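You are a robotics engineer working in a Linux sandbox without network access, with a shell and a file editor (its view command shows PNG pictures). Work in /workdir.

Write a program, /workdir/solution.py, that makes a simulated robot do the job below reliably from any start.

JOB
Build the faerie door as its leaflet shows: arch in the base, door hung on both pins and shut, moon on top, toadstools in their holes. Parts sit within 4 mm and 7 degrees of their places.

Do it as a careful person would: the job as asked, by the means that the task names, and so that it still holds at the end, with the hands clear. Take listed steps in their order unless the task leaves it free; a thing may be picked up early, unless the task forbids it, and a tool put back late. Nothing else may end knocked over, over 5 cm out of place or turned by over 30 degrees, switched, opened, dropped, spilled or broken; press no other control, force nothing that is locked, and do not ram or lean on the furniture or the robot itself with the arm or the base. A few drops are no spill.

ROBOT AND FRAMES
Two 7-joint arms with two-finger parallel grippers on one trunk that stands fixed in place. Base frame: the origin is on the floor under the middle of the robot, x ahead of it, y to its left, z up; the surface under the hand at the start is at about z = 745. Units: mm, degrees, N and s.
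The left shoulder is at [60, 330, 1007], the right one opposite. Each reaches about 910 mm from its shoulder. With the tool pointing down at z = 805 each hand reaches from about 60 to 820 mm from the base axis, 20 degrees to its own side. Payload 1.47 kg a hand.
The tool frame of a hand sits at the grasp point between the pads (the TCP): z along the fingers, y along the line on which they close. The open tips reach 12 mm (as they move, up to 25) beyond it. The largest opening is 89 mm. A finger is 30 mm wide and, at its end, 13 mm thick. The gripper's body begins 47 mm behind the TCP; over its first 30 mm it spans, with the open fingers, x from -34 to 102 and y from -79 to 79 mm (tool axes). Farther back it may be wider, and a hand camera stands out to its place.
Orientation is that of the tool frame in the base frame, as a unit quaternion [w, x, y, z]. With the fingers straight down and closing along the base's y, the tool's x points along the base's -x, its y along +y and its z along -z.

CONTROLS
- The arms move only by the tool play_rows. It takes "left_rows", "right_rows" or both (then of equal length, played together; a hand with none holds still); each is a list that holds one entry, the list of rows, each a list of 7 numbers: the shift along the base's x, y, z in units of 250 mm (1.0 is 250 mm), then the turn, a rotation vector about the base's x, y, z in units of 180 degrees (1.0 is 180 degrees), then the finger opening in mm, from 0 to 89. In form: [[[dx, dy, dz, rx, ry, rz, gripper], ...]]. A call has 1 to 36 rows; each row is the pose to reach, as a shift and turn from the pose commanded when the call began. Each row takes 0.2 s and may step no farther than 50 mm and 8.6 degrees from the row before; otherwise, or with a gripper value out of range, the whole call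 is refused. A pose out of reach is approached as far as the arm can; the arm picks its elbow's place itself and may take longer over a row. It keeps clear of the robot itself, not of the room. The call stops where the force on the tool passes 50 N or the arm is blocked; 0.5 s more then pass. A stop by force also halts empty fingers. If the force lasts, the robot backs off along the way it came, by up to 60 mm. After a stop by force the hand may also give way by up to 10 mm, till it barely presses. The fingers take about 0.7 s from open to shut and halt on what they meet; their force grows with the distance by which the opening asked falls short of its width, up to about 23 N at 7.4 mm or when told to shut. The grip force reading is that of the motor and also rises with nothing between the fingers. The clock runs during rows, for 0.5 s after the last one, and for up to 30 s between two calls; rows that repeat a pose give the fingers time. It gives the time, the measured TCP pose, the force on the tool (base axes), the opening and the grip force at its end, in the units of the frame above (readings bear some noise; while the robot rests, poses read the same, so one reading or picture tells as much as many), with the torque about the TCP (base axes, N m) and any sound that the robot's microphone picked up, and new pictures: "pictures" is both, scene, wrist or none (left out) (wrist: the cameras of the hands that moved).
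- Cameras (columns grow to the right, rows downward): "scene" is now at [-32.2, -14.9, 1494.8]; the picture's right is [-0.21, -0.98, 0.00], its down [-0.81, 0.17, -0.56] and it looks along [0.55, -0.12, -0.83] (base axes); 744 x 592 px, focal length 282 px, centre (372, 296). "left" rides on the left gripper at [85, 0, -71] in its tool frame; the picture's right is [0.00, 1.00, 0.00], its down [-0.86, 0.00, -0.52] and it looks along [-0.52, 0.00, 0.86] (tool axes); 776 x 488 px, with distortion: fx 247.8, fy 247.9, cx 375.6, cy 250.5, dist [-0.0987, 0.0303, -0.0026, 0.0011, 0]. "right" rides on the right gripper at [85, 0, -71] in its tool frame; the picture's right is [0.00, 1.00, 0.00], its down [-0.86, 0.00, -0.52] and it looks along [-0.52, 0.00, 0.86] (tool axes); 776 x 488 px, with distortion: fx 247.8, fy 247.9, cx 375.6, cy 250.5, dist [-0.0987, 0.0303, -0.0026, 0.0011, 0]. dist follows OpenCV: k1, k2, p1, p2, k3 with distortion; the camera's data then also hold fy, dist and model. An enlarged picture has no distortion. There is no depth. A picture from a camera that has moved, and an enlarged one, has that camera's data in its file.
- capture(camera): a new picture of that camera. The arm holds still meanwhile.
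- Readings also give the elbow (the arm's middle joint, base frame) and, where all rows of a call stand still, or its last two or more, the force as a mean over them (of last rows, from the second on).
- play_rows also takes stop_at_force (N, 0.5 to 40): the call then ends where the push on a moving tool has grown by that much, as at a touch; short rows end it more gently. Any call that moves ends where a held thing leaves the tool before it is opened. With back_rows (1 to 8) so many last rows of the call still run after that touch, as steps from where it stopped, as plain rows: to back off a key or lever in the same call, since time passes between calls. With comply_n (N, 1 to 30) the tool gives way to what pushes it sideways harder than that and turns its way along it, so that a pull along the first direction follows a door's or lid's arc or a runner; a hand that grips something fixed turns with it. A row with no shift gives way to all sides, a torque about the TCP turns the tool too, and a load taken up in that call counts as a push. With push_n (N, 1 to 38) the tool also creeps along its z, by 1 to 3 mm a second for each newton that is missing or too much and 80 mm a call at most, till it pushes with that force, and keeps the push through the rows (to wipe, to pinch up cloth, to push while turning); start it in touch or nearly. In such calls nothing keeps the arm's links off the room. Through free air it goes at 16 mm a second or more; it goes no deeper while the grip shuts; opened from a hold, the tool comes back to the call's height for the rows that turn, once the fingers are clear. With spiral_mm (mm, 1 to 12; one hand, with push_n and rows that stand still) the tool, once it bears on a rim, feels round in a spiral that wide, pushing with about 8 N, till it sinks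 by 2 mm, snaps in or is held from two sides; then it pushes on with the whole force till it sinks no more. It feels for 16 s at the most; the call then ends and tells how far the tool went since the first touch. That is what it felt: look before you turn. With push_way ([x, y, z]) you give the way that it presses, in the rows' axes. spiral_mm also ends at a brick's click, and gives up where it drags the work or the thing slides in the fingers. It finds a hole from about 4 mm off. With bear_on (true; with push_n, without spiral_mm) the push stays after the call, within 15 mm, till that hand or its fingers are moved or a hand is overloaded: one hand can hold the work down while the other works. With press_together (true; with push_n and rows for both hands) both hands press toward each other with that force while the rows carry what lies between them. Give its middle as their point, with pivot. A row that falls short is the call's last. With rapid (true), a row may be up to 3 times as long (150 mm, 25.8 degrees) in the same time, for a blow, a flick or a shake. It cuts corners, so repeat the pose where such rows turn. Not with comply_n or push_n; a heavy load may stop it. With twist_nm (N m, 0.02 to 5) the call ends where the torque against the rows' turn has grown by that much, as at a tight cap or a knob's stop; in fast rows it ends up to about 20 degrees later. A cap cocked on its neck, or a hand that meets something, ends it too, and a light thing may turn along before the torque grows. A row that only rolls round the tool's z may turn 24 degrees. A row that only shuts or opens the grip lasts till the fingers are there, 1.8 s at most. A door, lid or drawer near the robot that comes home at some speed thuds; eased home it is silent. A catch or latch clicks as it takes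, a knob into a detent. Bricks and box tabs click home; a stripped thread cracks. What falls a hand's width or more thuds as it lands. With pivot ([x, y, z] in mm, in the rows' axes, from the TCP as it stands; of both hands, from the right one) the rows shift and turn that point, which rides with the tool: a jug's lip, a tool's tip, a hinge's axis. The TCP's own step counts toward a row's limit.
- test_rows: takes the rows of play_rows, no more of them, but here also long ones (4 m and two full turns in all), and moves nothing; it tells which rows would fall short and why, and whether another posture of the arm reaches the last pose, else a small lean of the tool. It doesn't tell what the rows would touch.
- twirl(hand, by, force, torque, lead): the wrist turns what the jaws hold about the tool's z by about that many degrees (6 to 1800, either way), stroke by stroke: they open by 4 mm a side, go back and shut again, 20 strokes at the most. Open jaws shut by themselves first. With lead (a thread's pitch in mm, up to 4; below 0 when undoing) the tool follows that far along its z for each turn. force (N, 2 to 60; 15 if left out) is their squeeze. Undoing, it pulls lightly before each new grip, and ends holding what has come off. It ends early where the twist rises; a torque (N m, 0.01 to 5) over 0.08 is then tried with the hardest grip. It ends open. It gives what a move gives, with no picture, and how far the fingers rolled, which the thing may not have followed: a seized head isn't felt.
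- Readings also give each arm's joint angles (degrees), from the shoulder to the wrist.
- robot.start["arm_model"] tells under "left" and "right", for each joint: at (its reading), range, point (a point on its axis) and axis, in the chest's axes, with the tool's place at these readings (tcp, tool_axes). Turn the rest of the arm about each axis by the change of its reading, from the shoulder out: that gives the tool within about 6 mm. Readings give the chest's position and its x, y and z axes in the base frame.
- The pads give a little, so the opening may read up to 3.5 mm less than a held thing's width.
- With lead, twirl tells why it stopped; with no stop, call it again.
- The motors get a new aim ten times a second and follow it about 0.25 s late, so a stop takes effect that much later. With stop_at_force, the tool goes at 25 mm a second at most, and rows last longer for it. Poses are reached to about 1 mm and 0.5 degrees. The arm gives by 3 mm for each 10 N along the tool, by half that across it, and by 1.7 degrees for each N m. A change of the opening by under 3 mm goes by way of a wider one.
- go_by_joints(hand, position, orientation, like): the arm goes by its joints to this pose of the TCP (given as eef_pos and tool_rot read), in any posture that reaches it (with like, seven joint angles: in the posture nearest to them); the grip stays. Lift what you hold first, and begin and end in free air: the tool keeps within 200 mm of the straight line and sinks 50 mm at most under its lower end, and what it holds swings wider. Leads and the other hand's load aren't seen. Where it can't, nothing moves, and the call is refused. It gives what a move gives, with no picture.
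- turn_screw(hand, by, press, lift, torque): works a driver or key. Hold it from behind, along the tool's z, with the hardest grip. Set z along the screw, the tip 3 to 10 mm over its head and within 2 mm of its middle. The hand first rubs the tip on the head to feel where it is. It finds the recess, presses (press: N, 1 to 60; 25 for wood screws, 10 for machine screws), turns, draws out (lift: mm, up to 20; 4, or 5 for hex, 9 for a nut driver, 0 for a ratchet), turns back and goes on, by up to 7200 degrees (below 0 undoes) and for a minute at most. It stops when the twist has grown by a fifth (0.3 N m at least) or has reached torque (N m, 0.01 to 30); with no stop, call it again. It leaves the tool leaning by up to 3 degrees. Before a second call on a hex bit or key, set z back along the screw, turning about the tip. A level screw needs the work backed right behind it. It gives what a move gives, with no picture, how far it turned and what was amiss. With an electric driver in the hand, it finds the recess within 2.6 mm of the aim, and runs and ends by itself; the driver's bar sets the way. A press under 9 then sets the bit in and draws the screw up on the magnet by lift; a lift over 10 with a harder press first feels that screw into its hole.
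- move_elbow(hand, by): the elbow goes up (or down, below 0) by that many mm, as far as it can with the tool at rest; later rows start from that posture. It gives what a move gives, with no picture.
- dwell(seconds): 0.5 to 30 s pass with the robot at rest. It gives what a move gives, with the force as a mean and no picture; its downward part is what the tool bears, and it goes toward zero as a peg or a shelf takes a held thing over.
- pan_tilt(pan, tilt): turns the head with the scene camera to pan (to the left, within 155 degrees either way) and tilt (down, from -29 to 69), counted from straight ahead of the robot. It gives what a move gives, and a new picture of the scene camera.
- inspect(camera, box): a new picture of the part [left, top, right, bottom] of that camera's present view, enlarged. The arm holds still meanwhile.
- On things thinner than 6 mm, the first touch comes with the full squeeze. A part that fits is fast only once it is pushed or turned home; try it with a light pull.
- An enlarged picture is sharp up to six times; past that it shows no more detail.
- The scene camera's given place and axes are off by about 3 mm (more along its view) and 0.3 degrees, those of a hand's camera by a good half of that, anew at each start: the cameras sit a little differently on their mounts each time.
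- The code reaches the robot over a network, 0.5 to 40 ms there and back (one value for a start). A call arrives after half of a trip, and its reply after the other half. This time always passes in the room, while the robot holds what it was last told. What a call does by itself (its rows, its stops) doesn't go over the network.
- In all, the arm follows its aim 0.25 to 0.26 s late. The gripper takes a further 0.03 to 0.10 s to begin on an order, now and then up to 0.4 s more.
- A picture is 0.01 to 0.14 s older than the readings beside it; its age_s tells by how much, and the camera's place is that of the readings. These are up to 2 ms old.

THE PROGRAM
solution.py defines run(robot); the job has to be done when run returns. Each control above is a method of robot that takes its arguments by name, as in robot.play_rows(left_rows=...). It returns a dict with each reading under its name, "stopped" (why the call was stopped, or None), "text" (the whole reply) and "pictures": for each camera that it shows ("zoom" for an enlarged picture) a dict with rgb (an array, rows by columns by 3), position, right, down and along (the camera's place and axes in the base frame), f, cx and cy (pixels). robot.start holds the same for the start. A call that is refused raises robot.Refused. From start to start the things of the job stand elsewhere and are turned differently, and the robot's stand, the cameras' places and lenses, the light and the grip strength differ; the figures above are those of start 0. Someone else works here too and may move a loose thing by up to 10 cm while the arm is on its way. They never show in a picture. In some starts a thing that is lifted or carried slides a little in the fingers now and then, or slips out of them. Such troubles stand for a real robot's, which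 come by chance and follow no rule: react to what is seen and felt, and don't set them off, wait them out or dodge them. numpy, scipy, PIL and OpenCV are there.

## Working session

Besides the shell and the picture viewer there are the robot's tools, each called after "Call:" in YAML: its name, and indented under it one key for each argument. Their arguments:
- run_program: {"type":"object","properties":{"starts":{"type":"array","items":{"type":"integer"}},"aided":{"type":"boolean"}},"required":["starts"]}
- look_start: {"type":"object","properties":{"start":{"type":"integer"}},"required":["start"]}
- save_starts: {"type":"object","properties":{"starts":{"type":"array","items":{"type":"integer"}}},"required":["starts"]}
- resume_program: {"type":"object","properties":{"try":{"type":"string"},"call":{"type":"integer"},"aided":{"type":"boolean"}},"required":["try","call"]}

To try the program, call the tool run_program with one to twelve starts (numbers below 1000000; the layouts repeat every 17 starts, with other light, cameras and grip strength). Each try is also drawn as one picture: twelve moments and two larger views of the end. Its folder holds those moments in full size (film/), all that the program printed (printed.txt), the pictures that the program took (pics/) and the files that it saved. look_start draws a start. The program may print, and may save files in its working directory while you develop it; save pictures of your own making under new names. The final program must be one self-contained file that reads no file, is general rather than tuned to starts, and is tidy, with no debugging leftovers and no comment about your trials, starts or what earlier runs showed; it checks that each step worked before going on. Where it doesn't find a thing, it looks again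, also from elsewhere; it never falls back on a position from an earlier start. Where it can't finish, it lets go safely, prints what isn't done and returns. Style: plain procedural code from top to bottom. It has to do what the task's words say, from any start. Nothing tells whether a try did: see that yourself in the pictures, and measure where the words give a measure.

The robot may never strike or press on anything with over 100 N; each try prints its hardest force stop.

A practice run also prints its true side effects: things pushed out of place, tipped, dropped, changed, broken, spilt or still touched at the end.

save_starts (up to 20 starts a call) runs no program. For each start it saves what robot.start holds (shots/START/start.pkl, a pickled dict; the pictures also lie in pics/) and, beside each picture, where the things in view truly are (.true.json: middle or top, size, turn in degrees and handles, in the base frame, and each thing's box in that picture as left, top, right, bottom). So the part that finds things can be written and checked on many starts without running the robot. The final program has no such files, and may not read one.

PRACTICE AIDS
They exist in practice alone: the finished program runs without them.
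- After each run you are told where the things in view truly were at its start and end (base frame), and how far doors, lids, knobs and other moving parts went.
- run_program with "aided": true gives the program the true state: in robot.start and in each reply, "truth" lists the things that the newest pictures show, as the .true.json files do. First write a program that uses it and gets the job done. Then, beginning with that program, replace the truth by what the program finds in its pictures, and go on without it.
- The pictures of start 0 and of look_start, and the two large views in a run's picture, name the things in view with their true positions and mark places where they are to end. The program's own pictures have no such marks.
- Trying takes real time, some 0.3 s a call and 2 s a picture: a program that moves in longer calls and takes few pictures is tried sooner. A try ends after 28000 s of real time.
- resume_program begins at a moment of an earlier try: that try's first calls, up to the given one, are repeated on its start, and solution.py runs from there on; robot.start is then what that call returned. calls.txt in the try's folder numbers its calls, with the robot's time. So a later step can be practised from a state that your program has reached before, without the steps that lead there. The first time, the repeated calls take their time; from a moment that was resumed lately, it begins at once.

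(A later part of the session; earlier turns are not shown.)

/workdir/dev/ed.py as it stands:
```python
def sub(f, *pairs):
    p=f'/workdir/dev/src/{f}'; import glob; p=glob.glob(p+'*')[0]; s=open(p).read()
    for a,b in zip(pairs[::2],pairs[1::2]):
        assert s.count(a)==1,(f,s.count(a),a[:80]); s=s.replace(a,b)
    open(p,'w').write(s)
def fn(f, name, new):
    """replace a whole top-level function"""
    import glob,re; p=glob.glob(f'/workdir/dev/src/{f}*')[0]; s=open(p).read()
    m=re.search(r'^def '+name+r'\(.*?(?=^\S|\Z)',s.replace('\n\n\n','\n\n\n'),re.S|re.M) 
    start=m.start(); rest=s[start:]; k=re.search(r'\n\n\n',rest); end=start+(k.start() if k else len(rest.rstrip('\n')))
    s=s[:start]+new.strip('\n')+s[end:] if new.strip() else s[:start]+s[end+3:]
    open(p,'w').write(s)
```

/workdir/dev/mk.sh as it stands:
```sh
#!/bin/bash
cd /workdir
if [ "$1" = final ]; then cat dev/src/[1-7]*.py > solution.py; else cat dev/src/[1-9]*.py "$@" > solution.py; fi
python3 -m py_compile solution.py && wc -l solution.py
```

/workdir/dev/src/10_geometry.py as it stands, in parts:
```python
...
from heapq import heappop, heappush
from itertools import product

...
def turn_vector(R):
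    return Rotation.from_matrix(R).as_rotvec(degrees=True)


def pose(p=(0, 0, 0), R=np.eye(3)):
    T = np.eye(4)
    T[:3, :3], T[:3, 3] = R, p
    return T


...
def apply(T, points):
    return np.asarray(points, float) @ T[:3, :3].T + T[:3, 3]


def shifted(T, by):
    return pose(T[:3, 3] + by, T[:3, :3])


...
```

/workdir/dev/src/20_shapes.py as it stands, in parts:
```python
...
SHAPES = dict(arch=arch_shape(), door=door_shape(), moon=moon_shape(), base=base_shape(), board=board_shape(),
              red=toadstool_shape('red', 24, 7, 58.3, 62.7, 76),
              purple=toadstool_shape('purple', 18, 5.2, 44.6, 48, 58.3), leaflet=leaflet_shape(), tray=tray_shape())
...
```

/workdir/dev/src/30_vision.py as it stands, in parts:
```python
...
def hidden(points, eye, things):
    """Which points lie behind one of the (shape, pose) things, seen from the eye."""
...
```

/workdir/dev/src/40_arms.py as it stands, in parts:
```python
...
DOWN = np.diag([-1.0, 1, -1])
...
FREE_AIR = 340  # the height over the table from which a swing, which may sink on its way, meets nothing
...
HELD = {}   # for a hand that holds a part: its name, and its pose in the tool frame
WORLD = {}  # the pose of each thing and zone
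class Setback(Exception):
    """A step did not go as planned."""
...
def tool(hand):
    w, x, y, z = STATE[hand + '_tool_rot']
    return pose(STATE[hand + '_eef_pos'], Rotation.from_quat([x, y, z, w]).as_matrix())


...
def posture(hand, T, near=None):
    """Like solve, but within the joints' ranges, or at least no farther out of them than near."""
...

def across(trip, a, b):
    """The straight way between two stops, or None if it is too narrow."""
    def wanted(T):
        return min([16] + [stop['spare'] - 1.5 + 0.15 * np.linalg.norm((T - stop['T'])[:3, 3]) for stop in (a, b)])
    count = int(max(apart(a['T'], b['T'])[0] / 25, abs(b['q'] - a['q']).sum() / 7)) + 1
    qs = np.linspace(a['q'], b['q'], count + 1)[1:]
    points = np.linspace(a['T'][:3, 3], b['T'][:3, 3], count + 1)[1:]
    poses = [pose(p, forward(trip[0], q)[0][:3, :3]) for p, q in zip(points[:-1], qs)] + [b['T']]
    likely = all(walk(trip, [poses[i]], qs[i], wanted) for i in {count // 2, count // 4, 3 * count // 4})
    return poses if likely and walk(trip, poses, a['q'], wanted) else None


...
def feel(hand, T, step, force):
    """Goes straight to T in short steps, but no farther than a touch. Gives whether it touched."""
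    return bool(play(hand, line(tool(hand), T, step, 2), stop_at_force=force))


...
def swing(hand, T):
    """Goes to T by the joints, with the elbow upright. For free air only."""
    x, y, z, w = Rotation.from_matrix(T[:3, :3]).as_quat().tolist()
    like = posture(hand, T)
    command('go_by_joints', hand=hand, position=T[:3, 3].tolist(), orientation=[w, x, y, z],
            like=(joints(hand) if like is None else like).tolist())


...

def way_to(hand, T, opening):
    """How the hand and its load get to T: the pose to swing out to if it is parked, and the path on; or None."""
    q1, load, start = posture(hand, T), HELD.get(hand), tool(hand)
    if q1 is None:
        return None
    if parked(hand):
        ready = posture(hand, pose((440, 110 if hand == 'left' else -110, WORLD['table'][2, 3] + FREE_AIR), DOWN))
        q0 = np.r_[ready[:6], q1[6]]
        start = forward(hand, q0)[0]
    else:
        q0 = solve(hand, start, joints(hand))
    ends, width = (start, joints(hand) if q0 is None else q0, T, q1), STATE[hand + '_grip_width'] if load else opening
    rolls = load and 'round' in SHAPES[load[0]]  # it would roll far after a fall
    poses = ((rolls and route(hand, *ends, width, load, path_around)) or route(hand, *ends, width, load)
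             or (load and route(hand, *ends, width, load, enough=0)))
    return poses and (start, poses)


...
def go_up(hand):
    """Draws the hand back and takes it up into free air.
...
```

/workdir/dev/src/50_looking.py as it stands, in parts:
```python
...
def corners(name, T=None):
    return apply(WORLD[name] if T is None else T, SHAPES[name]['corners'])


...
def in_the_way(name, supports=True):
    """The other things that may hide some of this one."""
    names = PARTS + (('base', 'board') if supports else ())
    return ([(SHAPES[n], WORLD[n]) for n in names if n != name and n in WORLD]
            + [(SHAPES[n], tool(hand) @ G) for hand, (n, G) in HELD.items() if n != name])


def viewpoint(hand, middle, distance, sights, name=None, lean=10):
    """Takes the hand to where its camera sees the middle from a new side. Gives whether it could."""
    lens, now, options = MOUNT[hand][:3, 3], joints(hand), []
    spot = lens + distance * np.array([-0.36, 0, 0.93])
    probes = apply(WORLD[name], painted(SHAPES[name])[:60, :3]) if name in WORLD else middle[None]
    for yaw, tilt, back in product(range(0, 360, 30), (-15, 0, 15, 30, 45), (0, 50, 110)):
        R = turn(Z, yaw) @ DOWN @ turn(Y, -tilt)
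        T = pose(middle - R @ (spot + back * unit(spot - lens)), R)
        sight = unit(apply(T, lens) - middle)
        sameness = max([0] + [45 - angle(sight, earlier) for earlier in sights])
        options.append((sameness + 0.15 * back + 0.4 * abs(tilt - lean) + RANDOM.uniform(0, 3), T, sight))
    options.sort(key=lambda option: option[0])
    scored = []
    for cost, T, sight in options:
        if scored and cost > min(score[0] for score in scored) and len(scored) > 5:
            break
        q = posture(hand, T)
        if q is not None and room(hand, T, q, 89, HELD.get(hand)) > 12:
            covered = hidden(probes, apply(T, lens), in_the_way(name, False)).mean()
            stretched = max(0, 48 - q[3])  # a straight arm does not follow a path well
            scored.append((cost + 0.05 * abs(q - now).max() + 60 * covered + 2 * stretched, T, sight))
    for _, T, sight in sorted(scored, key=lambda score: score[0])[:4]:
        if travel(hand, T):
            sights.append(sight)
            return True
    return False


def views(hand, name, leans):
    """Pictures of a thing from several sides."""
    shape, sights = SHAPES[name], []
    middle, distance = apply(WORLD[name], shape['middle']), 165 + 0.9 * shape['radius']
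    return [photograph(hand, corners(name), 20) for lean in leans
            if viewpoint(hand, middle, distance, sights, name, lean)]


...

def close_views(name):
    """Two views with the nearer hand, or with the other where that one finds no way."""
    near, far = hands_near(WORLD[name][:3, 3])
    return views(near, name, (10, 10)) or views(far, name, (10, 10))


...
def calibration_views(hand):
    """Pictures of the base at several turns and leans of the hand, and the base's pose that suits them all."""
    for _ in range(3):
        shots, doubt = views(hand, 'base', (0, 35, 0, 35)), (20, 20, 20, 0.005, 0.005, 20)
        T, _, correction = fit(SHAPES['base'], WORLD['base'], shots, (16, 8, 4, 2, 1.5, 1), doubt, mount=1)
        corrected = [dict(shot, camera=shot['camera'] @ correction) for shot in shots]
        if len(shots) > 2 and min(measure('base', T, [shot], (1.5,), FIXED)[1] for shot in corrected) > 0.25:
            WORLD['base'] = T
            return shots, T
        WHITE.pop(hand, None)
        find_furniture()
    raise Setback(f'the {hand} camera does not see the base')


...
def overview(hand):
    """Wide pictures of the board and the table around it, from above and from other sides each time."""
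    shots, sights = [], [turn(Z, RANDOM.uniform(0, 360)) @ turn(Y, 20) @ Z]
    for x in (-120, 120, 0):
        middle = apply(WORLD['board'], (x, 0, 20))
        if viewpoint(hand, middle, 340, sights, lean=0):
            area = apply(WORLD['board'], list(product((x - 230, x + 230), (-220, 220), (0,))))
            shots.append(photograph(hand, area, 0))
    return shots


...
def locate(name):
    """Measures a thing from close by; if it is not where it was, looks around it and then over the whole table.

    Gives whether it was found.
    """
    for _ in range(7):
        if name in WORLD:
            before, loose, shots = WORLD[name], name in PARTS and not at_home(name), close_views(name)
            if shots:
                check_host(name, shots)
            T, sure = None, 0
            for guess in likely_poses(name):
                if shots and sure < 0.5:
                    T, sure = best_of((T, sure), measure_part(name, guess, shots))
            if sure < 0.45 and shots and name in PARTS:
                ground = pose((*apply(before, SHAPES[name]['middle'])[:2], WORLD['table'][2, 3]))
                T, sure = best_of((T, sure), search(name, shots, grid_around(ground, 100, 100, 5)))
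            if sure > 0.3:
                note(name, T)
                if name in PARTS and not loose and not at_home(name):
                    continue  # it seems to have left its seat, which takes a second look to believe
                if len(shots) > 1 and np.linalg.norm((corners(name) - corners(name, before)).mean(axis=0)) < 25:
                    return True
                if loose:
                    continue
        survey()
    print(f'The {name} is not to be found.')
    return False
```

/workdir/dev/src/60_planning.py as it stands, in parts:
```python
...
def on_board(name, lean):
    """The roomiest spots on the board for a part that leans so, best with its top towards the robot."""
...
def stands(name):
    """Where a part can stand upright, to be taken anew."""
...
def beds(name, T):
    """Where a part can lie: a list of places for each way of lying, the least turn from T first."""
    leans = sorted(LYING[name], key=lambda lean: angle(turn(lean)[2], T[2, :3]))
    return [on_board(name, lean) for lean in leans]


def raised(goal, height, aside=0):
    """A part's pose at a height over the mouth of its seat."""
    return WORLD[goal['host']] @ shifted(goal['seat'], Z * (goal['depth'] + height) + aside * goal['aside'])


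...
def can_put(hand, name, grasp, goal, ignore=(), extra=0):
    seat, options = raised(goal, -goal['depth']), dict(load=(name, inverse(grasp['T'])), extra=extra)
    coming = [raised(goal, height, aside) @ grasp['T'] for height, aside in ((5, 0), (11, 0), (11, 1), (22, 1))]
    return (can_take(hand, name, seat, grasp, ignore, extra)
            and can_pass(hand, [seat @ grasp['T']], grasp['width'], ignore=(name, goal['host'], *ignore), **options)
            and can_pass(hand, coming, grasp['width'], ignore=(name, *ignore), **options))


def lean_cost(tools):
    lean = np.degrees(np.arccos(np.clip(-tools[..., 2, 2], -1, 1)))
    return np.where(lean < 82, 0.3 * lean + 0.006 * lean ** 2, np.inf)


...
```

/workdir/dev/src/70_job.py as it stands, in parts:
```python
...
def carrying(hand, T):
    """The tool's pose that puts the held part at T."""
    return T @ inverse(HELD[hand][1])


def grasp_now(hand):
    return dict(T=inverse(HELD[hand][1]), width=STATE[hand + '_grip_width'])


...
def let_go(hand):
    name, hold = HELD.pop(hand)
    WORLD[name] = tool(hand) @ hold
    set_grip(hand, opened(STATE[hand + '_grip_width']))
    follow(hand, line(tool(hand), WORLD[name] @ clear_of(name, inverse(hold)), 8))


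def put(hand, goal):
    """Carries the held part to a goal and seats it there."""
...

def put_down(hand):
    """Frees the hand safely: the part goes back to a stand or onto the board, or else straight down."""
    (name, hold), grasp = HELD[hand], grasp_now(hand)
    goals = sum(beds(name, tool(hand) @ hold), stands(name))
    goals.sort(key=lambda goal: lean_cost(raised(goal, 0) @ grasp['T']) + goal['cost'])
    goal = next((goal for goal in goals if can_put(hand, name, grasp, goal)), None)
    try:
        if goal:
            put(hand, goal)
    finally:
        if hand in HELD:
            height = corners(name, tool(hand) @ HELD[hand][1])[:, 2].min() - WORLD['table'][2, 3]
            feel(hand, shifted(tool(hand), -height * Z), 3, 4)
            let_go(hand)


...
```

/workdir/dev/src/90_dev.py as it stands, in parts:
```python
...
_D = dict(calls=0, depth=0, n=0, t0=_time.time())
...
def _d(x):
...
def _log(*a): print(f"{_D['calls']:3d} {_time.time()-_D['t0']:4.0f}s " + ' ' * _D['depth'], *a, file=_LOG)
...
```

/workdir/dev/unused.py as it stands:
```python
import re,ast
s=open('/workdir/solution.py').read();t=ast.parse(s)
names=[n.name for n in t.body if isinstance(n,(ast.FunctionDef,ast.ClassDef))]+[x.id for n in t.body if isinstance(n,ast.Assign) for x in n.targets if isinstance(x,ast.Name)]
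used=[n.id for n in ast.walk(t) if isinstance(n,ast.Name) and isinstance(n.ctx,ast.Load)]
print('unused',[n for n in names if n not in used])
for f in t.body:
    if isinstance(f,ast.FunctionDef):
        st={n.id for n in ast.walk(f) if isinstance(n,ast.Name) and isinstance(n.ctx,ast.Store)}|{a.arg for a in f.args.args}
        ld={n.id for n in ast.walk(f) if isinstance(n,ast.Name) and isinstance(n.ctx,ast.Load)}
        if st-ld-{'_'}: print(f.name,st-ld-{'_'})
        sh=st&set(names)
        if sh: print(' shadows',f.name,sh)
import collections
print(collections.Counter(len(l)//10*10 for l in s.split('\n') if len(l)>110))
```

```bash
cd /workdir; head -22 dev/src/10_geometry.py; cat > /tmp/e.py <<'E'
exec(open('/workdir/dev/ed.py').read())
import re
p='/workdir/dev/src/40_arms.py'; s=open(p).read()
s=s.replace('def across(','def straight_path(').replace(' across(trip',' straight_path(trip'); open(p,'w').write(s)
sub('40','''def way_to(hand, T, opening):''','''def over_table(hand, R):
    """A pose in free air from which the hand sets out for the work."""
    return pose((440, 110 if hand == 'left' else -110, WORLD['table'][2, 3] + FREE_AIR), R)


def way_to(hand, T, opening):''',
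'''        ready = posture(hand, pose((440, 110 if hand == 'left' else -110, WORLD['table'][2, 3] + FREE_AIR), DOWN))
        q0 = np.r_[ready[:6], q1[6]]
''','''        q0 = np.r_[posture(hand, over_table(hand, DOWN))[:6], q1[6]]
''')
sub('50','''    options.sort(key=lambda option: option[0])
    scored = []
''','''    options.sort(key=lambda option: option[0])
    screens = in_the_way(name, False) + [(SHAPES[n], WORLD[n]) for n in ('tray', 'leaflet') if n in WORLD]
    scored = []
''','hidden(probes, apply(T, lens), in_the_way(name, False)).mean()','hidden(probes, apply(T, lens), screens).mean()',
'''def views(hand, name, leans):
    """Pictures of a thing from several sides."""
    shape, sights = SHAPES[name], []
''','''def views(hand, name, leans, sights):
    """Pictures of a thing from several sides, best from others than those in sights."""
    shape = SHAPES[name]
''','def close_views(name):','def close_views(name, sights):',
'views(near, name, (10, 10)) or views(far, name, (10, 10))','views(near, name, (10, 10), sights) or views(far, name, (10, 10), sights)',
"(0, 35, 0, 35)), (20","(0, 35, 0, 35), []), (20",
'''    for _ in range(7):
        if name in WORLD:
''','''    sights = []
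    for _ in range(7):
        if name in WORLD:
''','close_views(name)\n','close_views(name, sights)\n')
fn('70','put_down','''
def resting_place(hand):
    """Where the hand can take its part to set it down: standing, lying, or at worst just as it is held. Or None."""
    name, grasp, T = HELD[hand][0], grasp_now(hand), tool(hand) @ HELD[hand][1]
    goals = sum(beds(name, T), stands(name))
    goals.sort(key=lambda goal: lean_cost(raised(goal, 0) @ grasp['T']) + goal['cost'])
    roomy = (goal for goal in goals + on_board(name, turn_vector(T[:3, :3])) if can_put(hand, name, grasp, goal))
    return next((goal for goal in islice(roomy, 8) if way_to(hand, carrying(hand, raised(goal, 22, 1)), 0)), None)


def put_down(hand):
    """Frees the hand safely: the part goes back to a stand or onto the board, or else straight down."""
    try:
        goal = resting_place(hand)
        if not goal:
            go_up(hand)
            swing(hand, over_table(hand, tool(hand)[:3, :3]))
            goal = resting_place(hand)
        if goal:
            put(hand, goal)
    finally:
        if hand in HELD:
            height = corners(HELD[hand][0], tool(hand) @ HELD[hand][1])[:, 2].min() - WORLD['table'][2, 3]
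            feel(hand, shifted(tool(hand), -height * Z), 3, 4)
            let_go(hand)
''')
sub('10','from itertools import product','from itertools import islice, product')
E
python3 /tmp/e.py; grep -n 'across\|straight_path' dev/src/40*; grep -n 'views(' dev/src/*.py dev/exp*.py | head -20; dev/mk.sh; awk 'length>120' dev/src/[1-7]*; python3 dev/unused.py
```

```text
"""Builds the faerie door: arch, door, moon, toadstools, in the leaflet's order.

Every part has a shape model. Parts are found by colour, measured by fitting the model's
edges to pictures, and measured again in the hand just before they are lowered into place.
Poses are 4 x 4 matrices in the base frame; lengths are in mm and angles in degrees.
"""
from functools import lru_cache
from heapq import heappop, heappush
from itertools import product

import cv2
import numpy as np
from scipy.spatial import ConvexHull
from scipy.spatial.transform import Rotation

X, Y, Z = np.eye(3)
RANDOM = np.random.default_rng(0)


# ---------------------------------------------------------------- poses

def turn(axis, degrees=1.0):
175:def straight_path(trip, a, b):
188:    """A low path with enough room to spare between two stops: up, across and down. None if there is none."""
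189:    direct = min(first['spare'], last['spare']) > 6 and straight_path(trip, first, last)
194:        poses = straight_path(trip, a, b)
233:        poses = line(first['T'], stop['T'], 18) if before < 0 else straight_path(trip, stops[before], stop)
dev/src/50_looking.py:135:def views(hand, name, leans, sights):
dev/src/50_looking.py:151:def close_views(name, sights):
dev/src/50_looking.py:154:    return views(near, name, (10, 10), sights) or views(far, name, (10, 10), sights)
dev/src/50_looking.py:317:def calibration_views(hand):
dev/src/50_looking.py:320:        shots, doubt = views(hand, 'base', (0, 35, 0, 35), []), (20, 20, 20, 0.005, 0.005, 20)
dev/src/50_looking.py:334:    seen = {hand: calibration_views(hand) for hand in hands_near(WORLD['base'][:3, 3])}
dev/src/50_looking.py:410:            before, loose, shots = WORLD[name], name in PARTS and not at_home(name), close_views(name, sights)
dev/src/70_job.py:39:def side_views(hand, host, points):
dev/src/70_job.py:50:    shots = [photograph(hand, corners(name, before), 15)] + side_views(hand, host, corners(name, before))
2226 solution.py
unused []
Counter({110: 93, 120: 6, 160: 4, 140: 1, 150: 1, 230: 1, 220: 1, 200: 1, 350: 1})
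```

```bash
cd /workdir; cat > dev/exp_putdown.py <<'E'

# drill: give up once over each seat, and find no resting place at the first asking
_lower0, _rest0, _once = lower, resting_place, set()
def lower(hand, goal, grope):
    name = HELD[hand][0]
    if goal['host'] != 'board' and name not in _once and name != 'arch':
        _once.add(name); _D['none'] = name != 'door'
        raise Setback('drill')
    return _lower0(hand, goal, grope)
def resting_place(hand):
    if _D.pop('none', False): return None
    r = _rest0(hand); _log('resting_place', _d(r)); return r
E
dev/mk.sh dev/exp_putdown.py
```

```text
2238 solution.py
```

Call:
run_program:
  starts: [13,9]
  aided: true

```text
start 13: the program ran to its end; ended at 868 s after 448 calls; force stops 0; side effects: none; picture: runs/054_start13/film.png
truly, at the start (base frame, mm): mossy base middle [481.0, -158.0, 768.0], turned 161.0 degrees; stone arch middle [513.0, 103.0, 835.0], turned -94.0 degrees; teal faerie door middle [405.0, 119.0, 810.0], turned -94.0 degrees; gold moon topper middle [620.0, 96.0, 763.0], turned -90.0 degrees; red toadstool middle [305.0, -9.0, 792.0], turned -121.0 degrees; purple toadstool middle [365.0, -344.0, 774.0], turned -115.0 degrees; faerie door project board middle [440.0, -22.0, 755.0], turned -94.0 degrees; door leaflet middle [770.0, 159.0, 878.0], turned -97.0 degrees; folded green t-shirt middle [457.0, 405.0, 776.0], turned -89.0 degrees; folded green t-shirt middle [467.0, 410.0, 755.0], turned -91.0 degrees; purple t-shirt middle [481.0, -538.0, 783.0]; laundry tray middle [477.0, -530.0, 772.0], turned -90.0 degrees
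truly, at the end (base frame, mm): mossy base middle [481.0, -158.0, 768.0], turned 161.0 degrees; stone arch middle [472.0, -181.0, 848.0], turned 161.0 degrees; teal faerie door middle [483.0, -173.0, 842.0], turned 161.0 degrees; gold moon topper middle [470.0, -187.0, 938.0], turned -19.0 degrees; red toadstool middle [425.0, -110.0, 805.0], turned -174.0 degrees; purple toadstool middle [560.0, -154.0, 796.0], turned 34.0 degrees; folded green t-shirt middle [457.0, 405.0, 776.0], turned -89.0 degrees; folded green t-shirt middle [467.0, 410.0, 755.0], turned -91.0 degrees
door: drill
moon: drill
red: drill
purple: drill
The faerie door is built.
calls 448 pics 191 clock 868.2 real 1210

start 9: the program ran to its end; ended at 1065 s after 534 calls; force stops 0; side effects: none; picture: runs/054_start9/film.png
truly, at the start (base frame, mm): mossy base middle [633.0, -77.0, 768.0], turned -22.0 degrees; stone arch middle [582.0, 199.0, 835.0], turned -90.0 degrees; teal faerie door middle [473.0, 207.0, 810.0], turned -90.0 degrees; gold moon topper middle [343.0, 49.0, 763.0], turned 48.0 degrees; red toadstool middle [444.0, 106.0, 792.0], turned 72.0 degrees; purple toadstool middle [353.0, -148.0, 774.0], turned -32.0 degrees; faerie door project board middle [519.0, 69.0, 755.0], turned -90.0 degrees; purple t-shirt middle [531.0, -438.0, 783.0]; laundry tray middle [527.0, -430.0, 772.0], turned -90.0 degrees; folded green t-shirt middle [507.0, 506.0, 776.0], turned -89.0 degrees; folded green t-shirt middle [517.0, 510.0, 755.0], turned -91.0 degrees; door leaflet middle [807.0, 267.0, 878.0], turned -96.0 degrees
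truly, at the end (base frame, mm): mossy base middle [634.0, -77.0, 768.0], turned -21.0 degrees; stone arch middle [643.0, -54.0, 848.0], turned -21.0 degrees; teal faerie door middle [632.0, -61.0, 842.0], turned -21.0 degrees; gold moon topper middle [645.0, -47.0, 938.0], turned 161.0 degrees; red toadstool middle [688.0, -127.0, 805.0], turned 94.0 degrees; purple toadstool middle [554.0, -77.0, 796.0], turned 39.0 degrees; folded green t-shirt middle [507.0, 506.0, 776.0], turned -89.0 degrees; purple t-shirt middle [531.0, -438.0, 783.0]; folded green t-shirt middle [517.0, 510.0, 755.0], turned -91.0 degrees
door: drill
moon: drill
the moon left the fingers
red: the red is not where it was
red: drill
purple: drill
The faerie door is built.
calls 534 pics 232 clock 1064.8 real 1460
```

```bash
cd /workdir; grep -n -B14 -A12 'moon left' runs/054_start9/log.txt | grep -v 'sure 0\.[012]' | cut -c1-220 | head -50; grep -A8 'put_down' runs/054_start13/log.txt | cut -c1-200 | head -50
```

```text
273-207  650s     hold moon #87 [0.73, 0.85] shift [-0.6  2.3  2.9] turn [-4.4  1.4  0.6] [0.55, 0.55, 0.73] ERR[0.6 0.3 0.6] tilt5.1/5 yaw178.9
274-208  652s     play r 2 <644.2,-47.4,981.4 yaw-110.9 z(0.065,-0.029,-1.00)> e [-0.1 -0.4  0.6] 0.4 F [-0.2  0.1 -0.5] w 39.8 q [ 30  35  -5  67   0  76 137] 5  
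275-211  655s     hold moon #90 [0.74, 0.86] shift [-0.4  0.  -0. ] turn [-0.1 -1.  -0. ] [0.76, 0.76, 0.76] ERR[ 0.2  0.2 -0. ] tilt1.3/1 yaw179.5
276-212  657s     play r 3 <644.3,-47.0,971.4 yaw-111.0 z(0.059,-0.047,-1.00)> e [0.2 0.9 0. ] 0.1 F [-0.1  0.9  0.9] w 39.8 q [ 31  36  -5  66  -1  76 138] 5  
277-213  658s     play r 1 <644.3,-47.0,971.4 yaw-111.0 z(0.059,-0.047,-1.00)> e [ 0.6 -0.7 -0.6] 0.1 F [-0.3 -0.2 -0.2] w 39.8 q [ 31  36  -5  66  -1  76 137] 5  
278-214  659s     play r 1 <644.3,-47.0,971.4 yaw-111.0 z(0.059,-0.047,-1.00)> e [-0.3 -0.3 -0.5] 0.1 F [-0.1  0.2  0.7] w 39.8 q [ 31  36  -5  67  -1  76 137] 5  
279-214  659s    !! put drill
280-214  659s   recover 
281-214  659s    put_down right 
282-215  662s     play r 8 <633.2,-50.2,1080.8 yaw-110.9 z(0.060,-0.048,-1.00)> e [-0.2  0.9  2.2] 0.3 F [ 0.5 -0.4 -0.6] w 39.8 q [ 30  40  -6  42   0  97 137]   
283-216  667s     resting_place goal(board<-0.2,25.0,9.0 yaw0.0 z(0.000,0.000,1.00)>)
284-216  667s     put right goal(board<-0.2,25.0,9.0 yaw0.0 z(0.000,0.000,1.00)>) 
285-219  670s      hold moon #93 [0.88, 0.0] shift [-0.7 -0.1  0.9] turn [-0.2  0.2  0.1] [0.8, 0.33, 0.32, 0.8, 0.83] ERR[ 0.2  1.1 -0.1] tilt0.5/1 yaw179.2
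286-220  680s      HEARD heard: thud
287:220  680s      !! put the moon left the fingers
288:220  680s     !! put_down the moon left the fingers
289-220  680s   locate moon 
290-220  680s    survey 
291-221  683s     play r 8 <482.7,-35.2,1094.4 yaw-62.9 z(0.037,0.008,-1.00)> e [-1.1 -0.4  0.3] 0.2 F [ 0.9  0.8 -0.2] w 0.0 q [36  6 -1 90 -1 83 98]   
292-222  686s     play r 15 <520.3,86.1,992.8 yaw-90.0 z(0.000,0.259,-0.97)> e [ 0.4  0.6 -0.3] 0.1 F [0.  0.3 0.6] w 88.9 q [ 38  22   0  88  13  62 123]   
293-224  693s     play r 23 <559.7,-50.1,1011.5 yaw-0.0 z(0.000,0.000,-1.00)> e [ 1.5  0.2 -0.3] 0.6 F [-0.6 -0.1 -0.4] w 88.9 q [25 20  6 84 -2 76 31]   
294-227  702s     play r 39 <416.9,67.3,992.8 yaw180.0 z(0.259,0.000,-0.97)> e [-0.3  0.2  0.5] 0.1 F [-0.4  0.2 -0.6] w 88.9 q [  26    5   28  110  -17   58 -118]   
295-228  702s     measure base [#96,#97,#98] <632.9,-76.6,754.2 yaw-21.5 z(-0.000,0.000,1.00)> sure 0.74 moved [0.8 0.1] ERR[-0.1  0.4  0.2] tilt0.0/0 yaw0.5
297-228  703s     search_flat board -> [<518.3,69.9,745.2 yaw-89.5 z(0.000,0.000,1.00)>,0.26] (0.2s)
298-229  705s     play r 7 <408.9,67.6,1082.3 yaw-180.0 z(0.258,-0.002,-0.97)> e [ 0.1 -1.2 -0.9] 0.2 F [ 0.1  0.2 -1.7] w 88.9 q [  26    2   28   99  -14   71 -122]   
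299-232  711s     align base [ 1.  -0.1 -0.3] [-0.0, -0.07, -0.0] 0.71
300-232  711s     measure leaflet [#99] <805.0,268.9,745.0 yaw-96.1 z(-0.000,-0.000,1.00)> sure 0.36 moved [0.3 0. ] 
105  320s    put_down right 
105  320s     resting_place goal(board<-130.0,-40.0,9.0 yaw0.0 z(0.000,0.000,1.00)>)
105  320s     put right goal(board<-130.0,-40.0,9.0 yaw0.0 z(0.000,0.000,1.00)>) 
108  324s      hold door #42 [0.85, 0.68] shift [ 0.9 -2.  -1.1] turn [1.  0.7 0.5] [0.7, 0.7, 0.72] ERR[1.  0.1 1.4] tilt1.2/0 yaw-0.4
109  345s      play r 34 <408.4,110.1,890.5 yaw86.4 z(0.015,-0.007,-1.00)> e [ 1.2 -0.5 -0.9] 0.4 F [-0.4  0.2 -0.5] w 6.1 q [ 24  25  32 102 -16  58 -24] 3  
110  347s      play r 4 <408.4,110.1,890.5 yaw86.4 z(0.015,-0.007,-1.00)> e [-0.   0.2  0.6] 0.2 F [-0.2 -0.9 -0.6] w 6.1 q [ 24  25  32 101 -17  58 -24]   
111  348s      measure board [#45] <439.4,-22.1,744.9 yaw-94.1 z(0.000,0.000,1.00)> sure 0.44 moved [0.9 0.5] ERR[-0.6 -0.1  0.4] tilt0.0/0 yaw-0.1
111  348s      measure board [#45] <439.6,-22.2,744.9 yaw-94.1 z(0.000,0.000,1.00)> sure 0.38 moved [0.6 0.5] ERR[-0.4 -0.2  0.4] tilt0.0/0 yaw-0.1
111  348s      line_up right goal(board<-130.0,-40.0,9.0 yaw0.0 z(0.000,0.000,1.00)>) 
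--
205  611s    put_down left 
206  615s     play l 8 <473.0,-180.1,1080.0 yaw71.4 z(-0.070,-0.165,-0.98)> e [ 1.3 -2.5  2.7] 0.0 F [ 0.4  0.1 -0.3] w 39.5 q [ 44  44  10  36   2  95 122]   
207  619s     resting_place goal(board<0.2,100.0,9.0 yaw180.0 z(0.000,0.000,1.00)>)
207  619s     put left goal(board<0.2,100.0,9.0 yaw180.0 z(0.000,0.000,1.00)>) 
210  623s      hold moon #82 [0.59, 0.66] shift [-0.5 -0.   0.3] turn [ 0.3 -1.4 -0. ] [0.63, 0.63, 0.65] ERR[ 0.1 -0.  -1. ] tilt1.9/1 yaw-179.8
212  645s      play l 51 <537.9,-29.6,814.0 yaw176.0 z(0.151,-0.012,-0.99)> e [-0.5 -2.3 -0.1] 0.4 F [ 0.1 -0.3  0.2] w 39.5 q [  21   32   19  103  -23   42 -130] 3  
213  647s      play l 4 <537.9,-29.6,814.0 yaw176.0 z(0.151,-0.012,-0.99)> e [-0.   0.4  1.4] 0.4 F [ 0.5 -0.2 -0.4] w 39.5 q [  21   32   19  104  -23   41 -130]   
214  648s      measure board [#85] <438.4,-22.2,744.9 yaw-93.6 z(0.000,0.000,1.00)> sure 0.59 moved [1.  0.5] ERR[-1.6 -0.2  0.4] tilt0.0/0 yaw0.4
214  648s      measure board [#85] <438.4,-22.2,744.9 yaw-93.6 z(0.000,0.000,1.00)> sure 0.59 moved [1.  0.5] ERR[-1.6 -0.2  0.4] tilt0.0/0 yaw0.4
--
287  811s    put_down right 
288  816s     play r 14 <425.8,-111.3,1084.7 yaw111.0 z(0.001,0.023,-1.00)> e [-3.3  0.6 -1.3] 0.0 F [ 0.5 -0.4 -1.1] w 46.8 q [ 19 -12  10 110   3  81 -82]   
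289  817s     resting_place goal(board<100.0,-95.2,9.0 yaw60.0 z(0.000,0.000,1.00)>)
289  817s     put right goal(board<100.0,-95.2,9.0 yaw60.0 z(0.000,0.000,1.00)>) 
292  820s      hold red #117 [0.82, 0.59] shift [-0.7  0.1  0.6] turn [-0.1  0.2 -0. ] [0.59, 0.59, 0.59] ERR[ 0.9 -0.4 -0.1] tilt0.2/0 yaw141.1
294  845s      play r 39 <337.4,-115.3,856.9 yaw56.4 z(0.018,0.009,-1.00)> e [0.6 0.3 0.3] 0.2 F [-0.7  0.  -0.9] w 46.8 q [ 24 -14  14 151   5  41 -22] 3  
295  847s      play r 4 <337.4,-115.3,856.9 yaw56.4 z(0.018,0.009,-1.00)> e [-0.4 -0.6 -0. ] 0.2 F [-0.1 -0.3 -1.2] w 46.8 q [ 24 -14  14 152   5  41 -22]   
296  848s      measure board [#120] <440.9,-21.1,744.8 yaw-94.0 z(0.000,-0.000,1.00)> sure 0.68 moved [2.7 0.4] ERR[0.9 0.9 0.3] tilt0.0/0 yaw-0.0
296  848s      measure board [#120] <440.9,-21.1,744.8 yaw-94.0 z(0.000,-0.000,1.00)> sure 0.69 moved [2.7 0.4] ERR[0.9 0.9 0.3] tilt0.0/0 yaw-0.0
--
375 1034s    put_down right 
376 1039s     play r 15 <566.9,-155.9,1091.0 yaw-9.0 z(-0.171,0.040,-0.98)> e [ 0.3 -0.6 -1.9] 0.2 F [ 0.3  0.7 -1.7] w 35.1 q [  4  23  18  67  -1 100  30]   
377 1042s     route <439.9,-110.0,1085.0 yaw-9.2 z(-0.171,0.038,-0.98)> <333.1,-181.8,843.9 yaw136.1 z(0.115,-0.136,-0.98)> None 0.2s
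377 1042s     resting_place goal(board<170.0,-95.2,9.0 yaw140.0 z(0.000,0.000,1.00)>)
377 1042s     put right goal(board<170.0,-95.2,9.0 yaw140.0 z(0.000,0.000,1.00)>) 
380 1046s      hold purple #155 [0.81, 0.07] shift [-0.5  0.1 -0.5] turn [-0.4 -1.   0.1] [0.46, 0.44, 0.46] ERR[0.6 0.3 0.4] tilt1.2/0 yaw21.8
380 1046s      route <439.9,-110.0,1085.0 yaw-9.2 z(-0.171,0.038,-0.98)> <333.7,-182.0,843.4 yaw136.2 z(0.098,-0.128,-0.99)> None 0.2s
382 1066s      play r 47 <333.7,-182.0,843.4 yaw136.2 z(0.098,-0.128,-0.99)> e [-1.1 -1.  -1.1] 0.2 F [ 0.2 -0.1 -0.2] w 35.1 q [ 29 -20   4 160 -12  40 -93] 3  
383 1067s      play r 4 <333.7,-182.0,843.4 yaw136.2 z(0.098,-0.128,-0.99)> e [ 0.7 -0.1  0.9] 0.6 F [-0.4 -0.2 -0.3] w 35.1 q [ 29 -19   5 159 -12  41 -93]   
```

```bash
cd /workdir; dev/mk.sh; rm -rf runs/054_start*/shots; df -h /workdir | tail -1
```

```text
2226 solution.py
/dev/vda        252G   16G   66G  19% /
```

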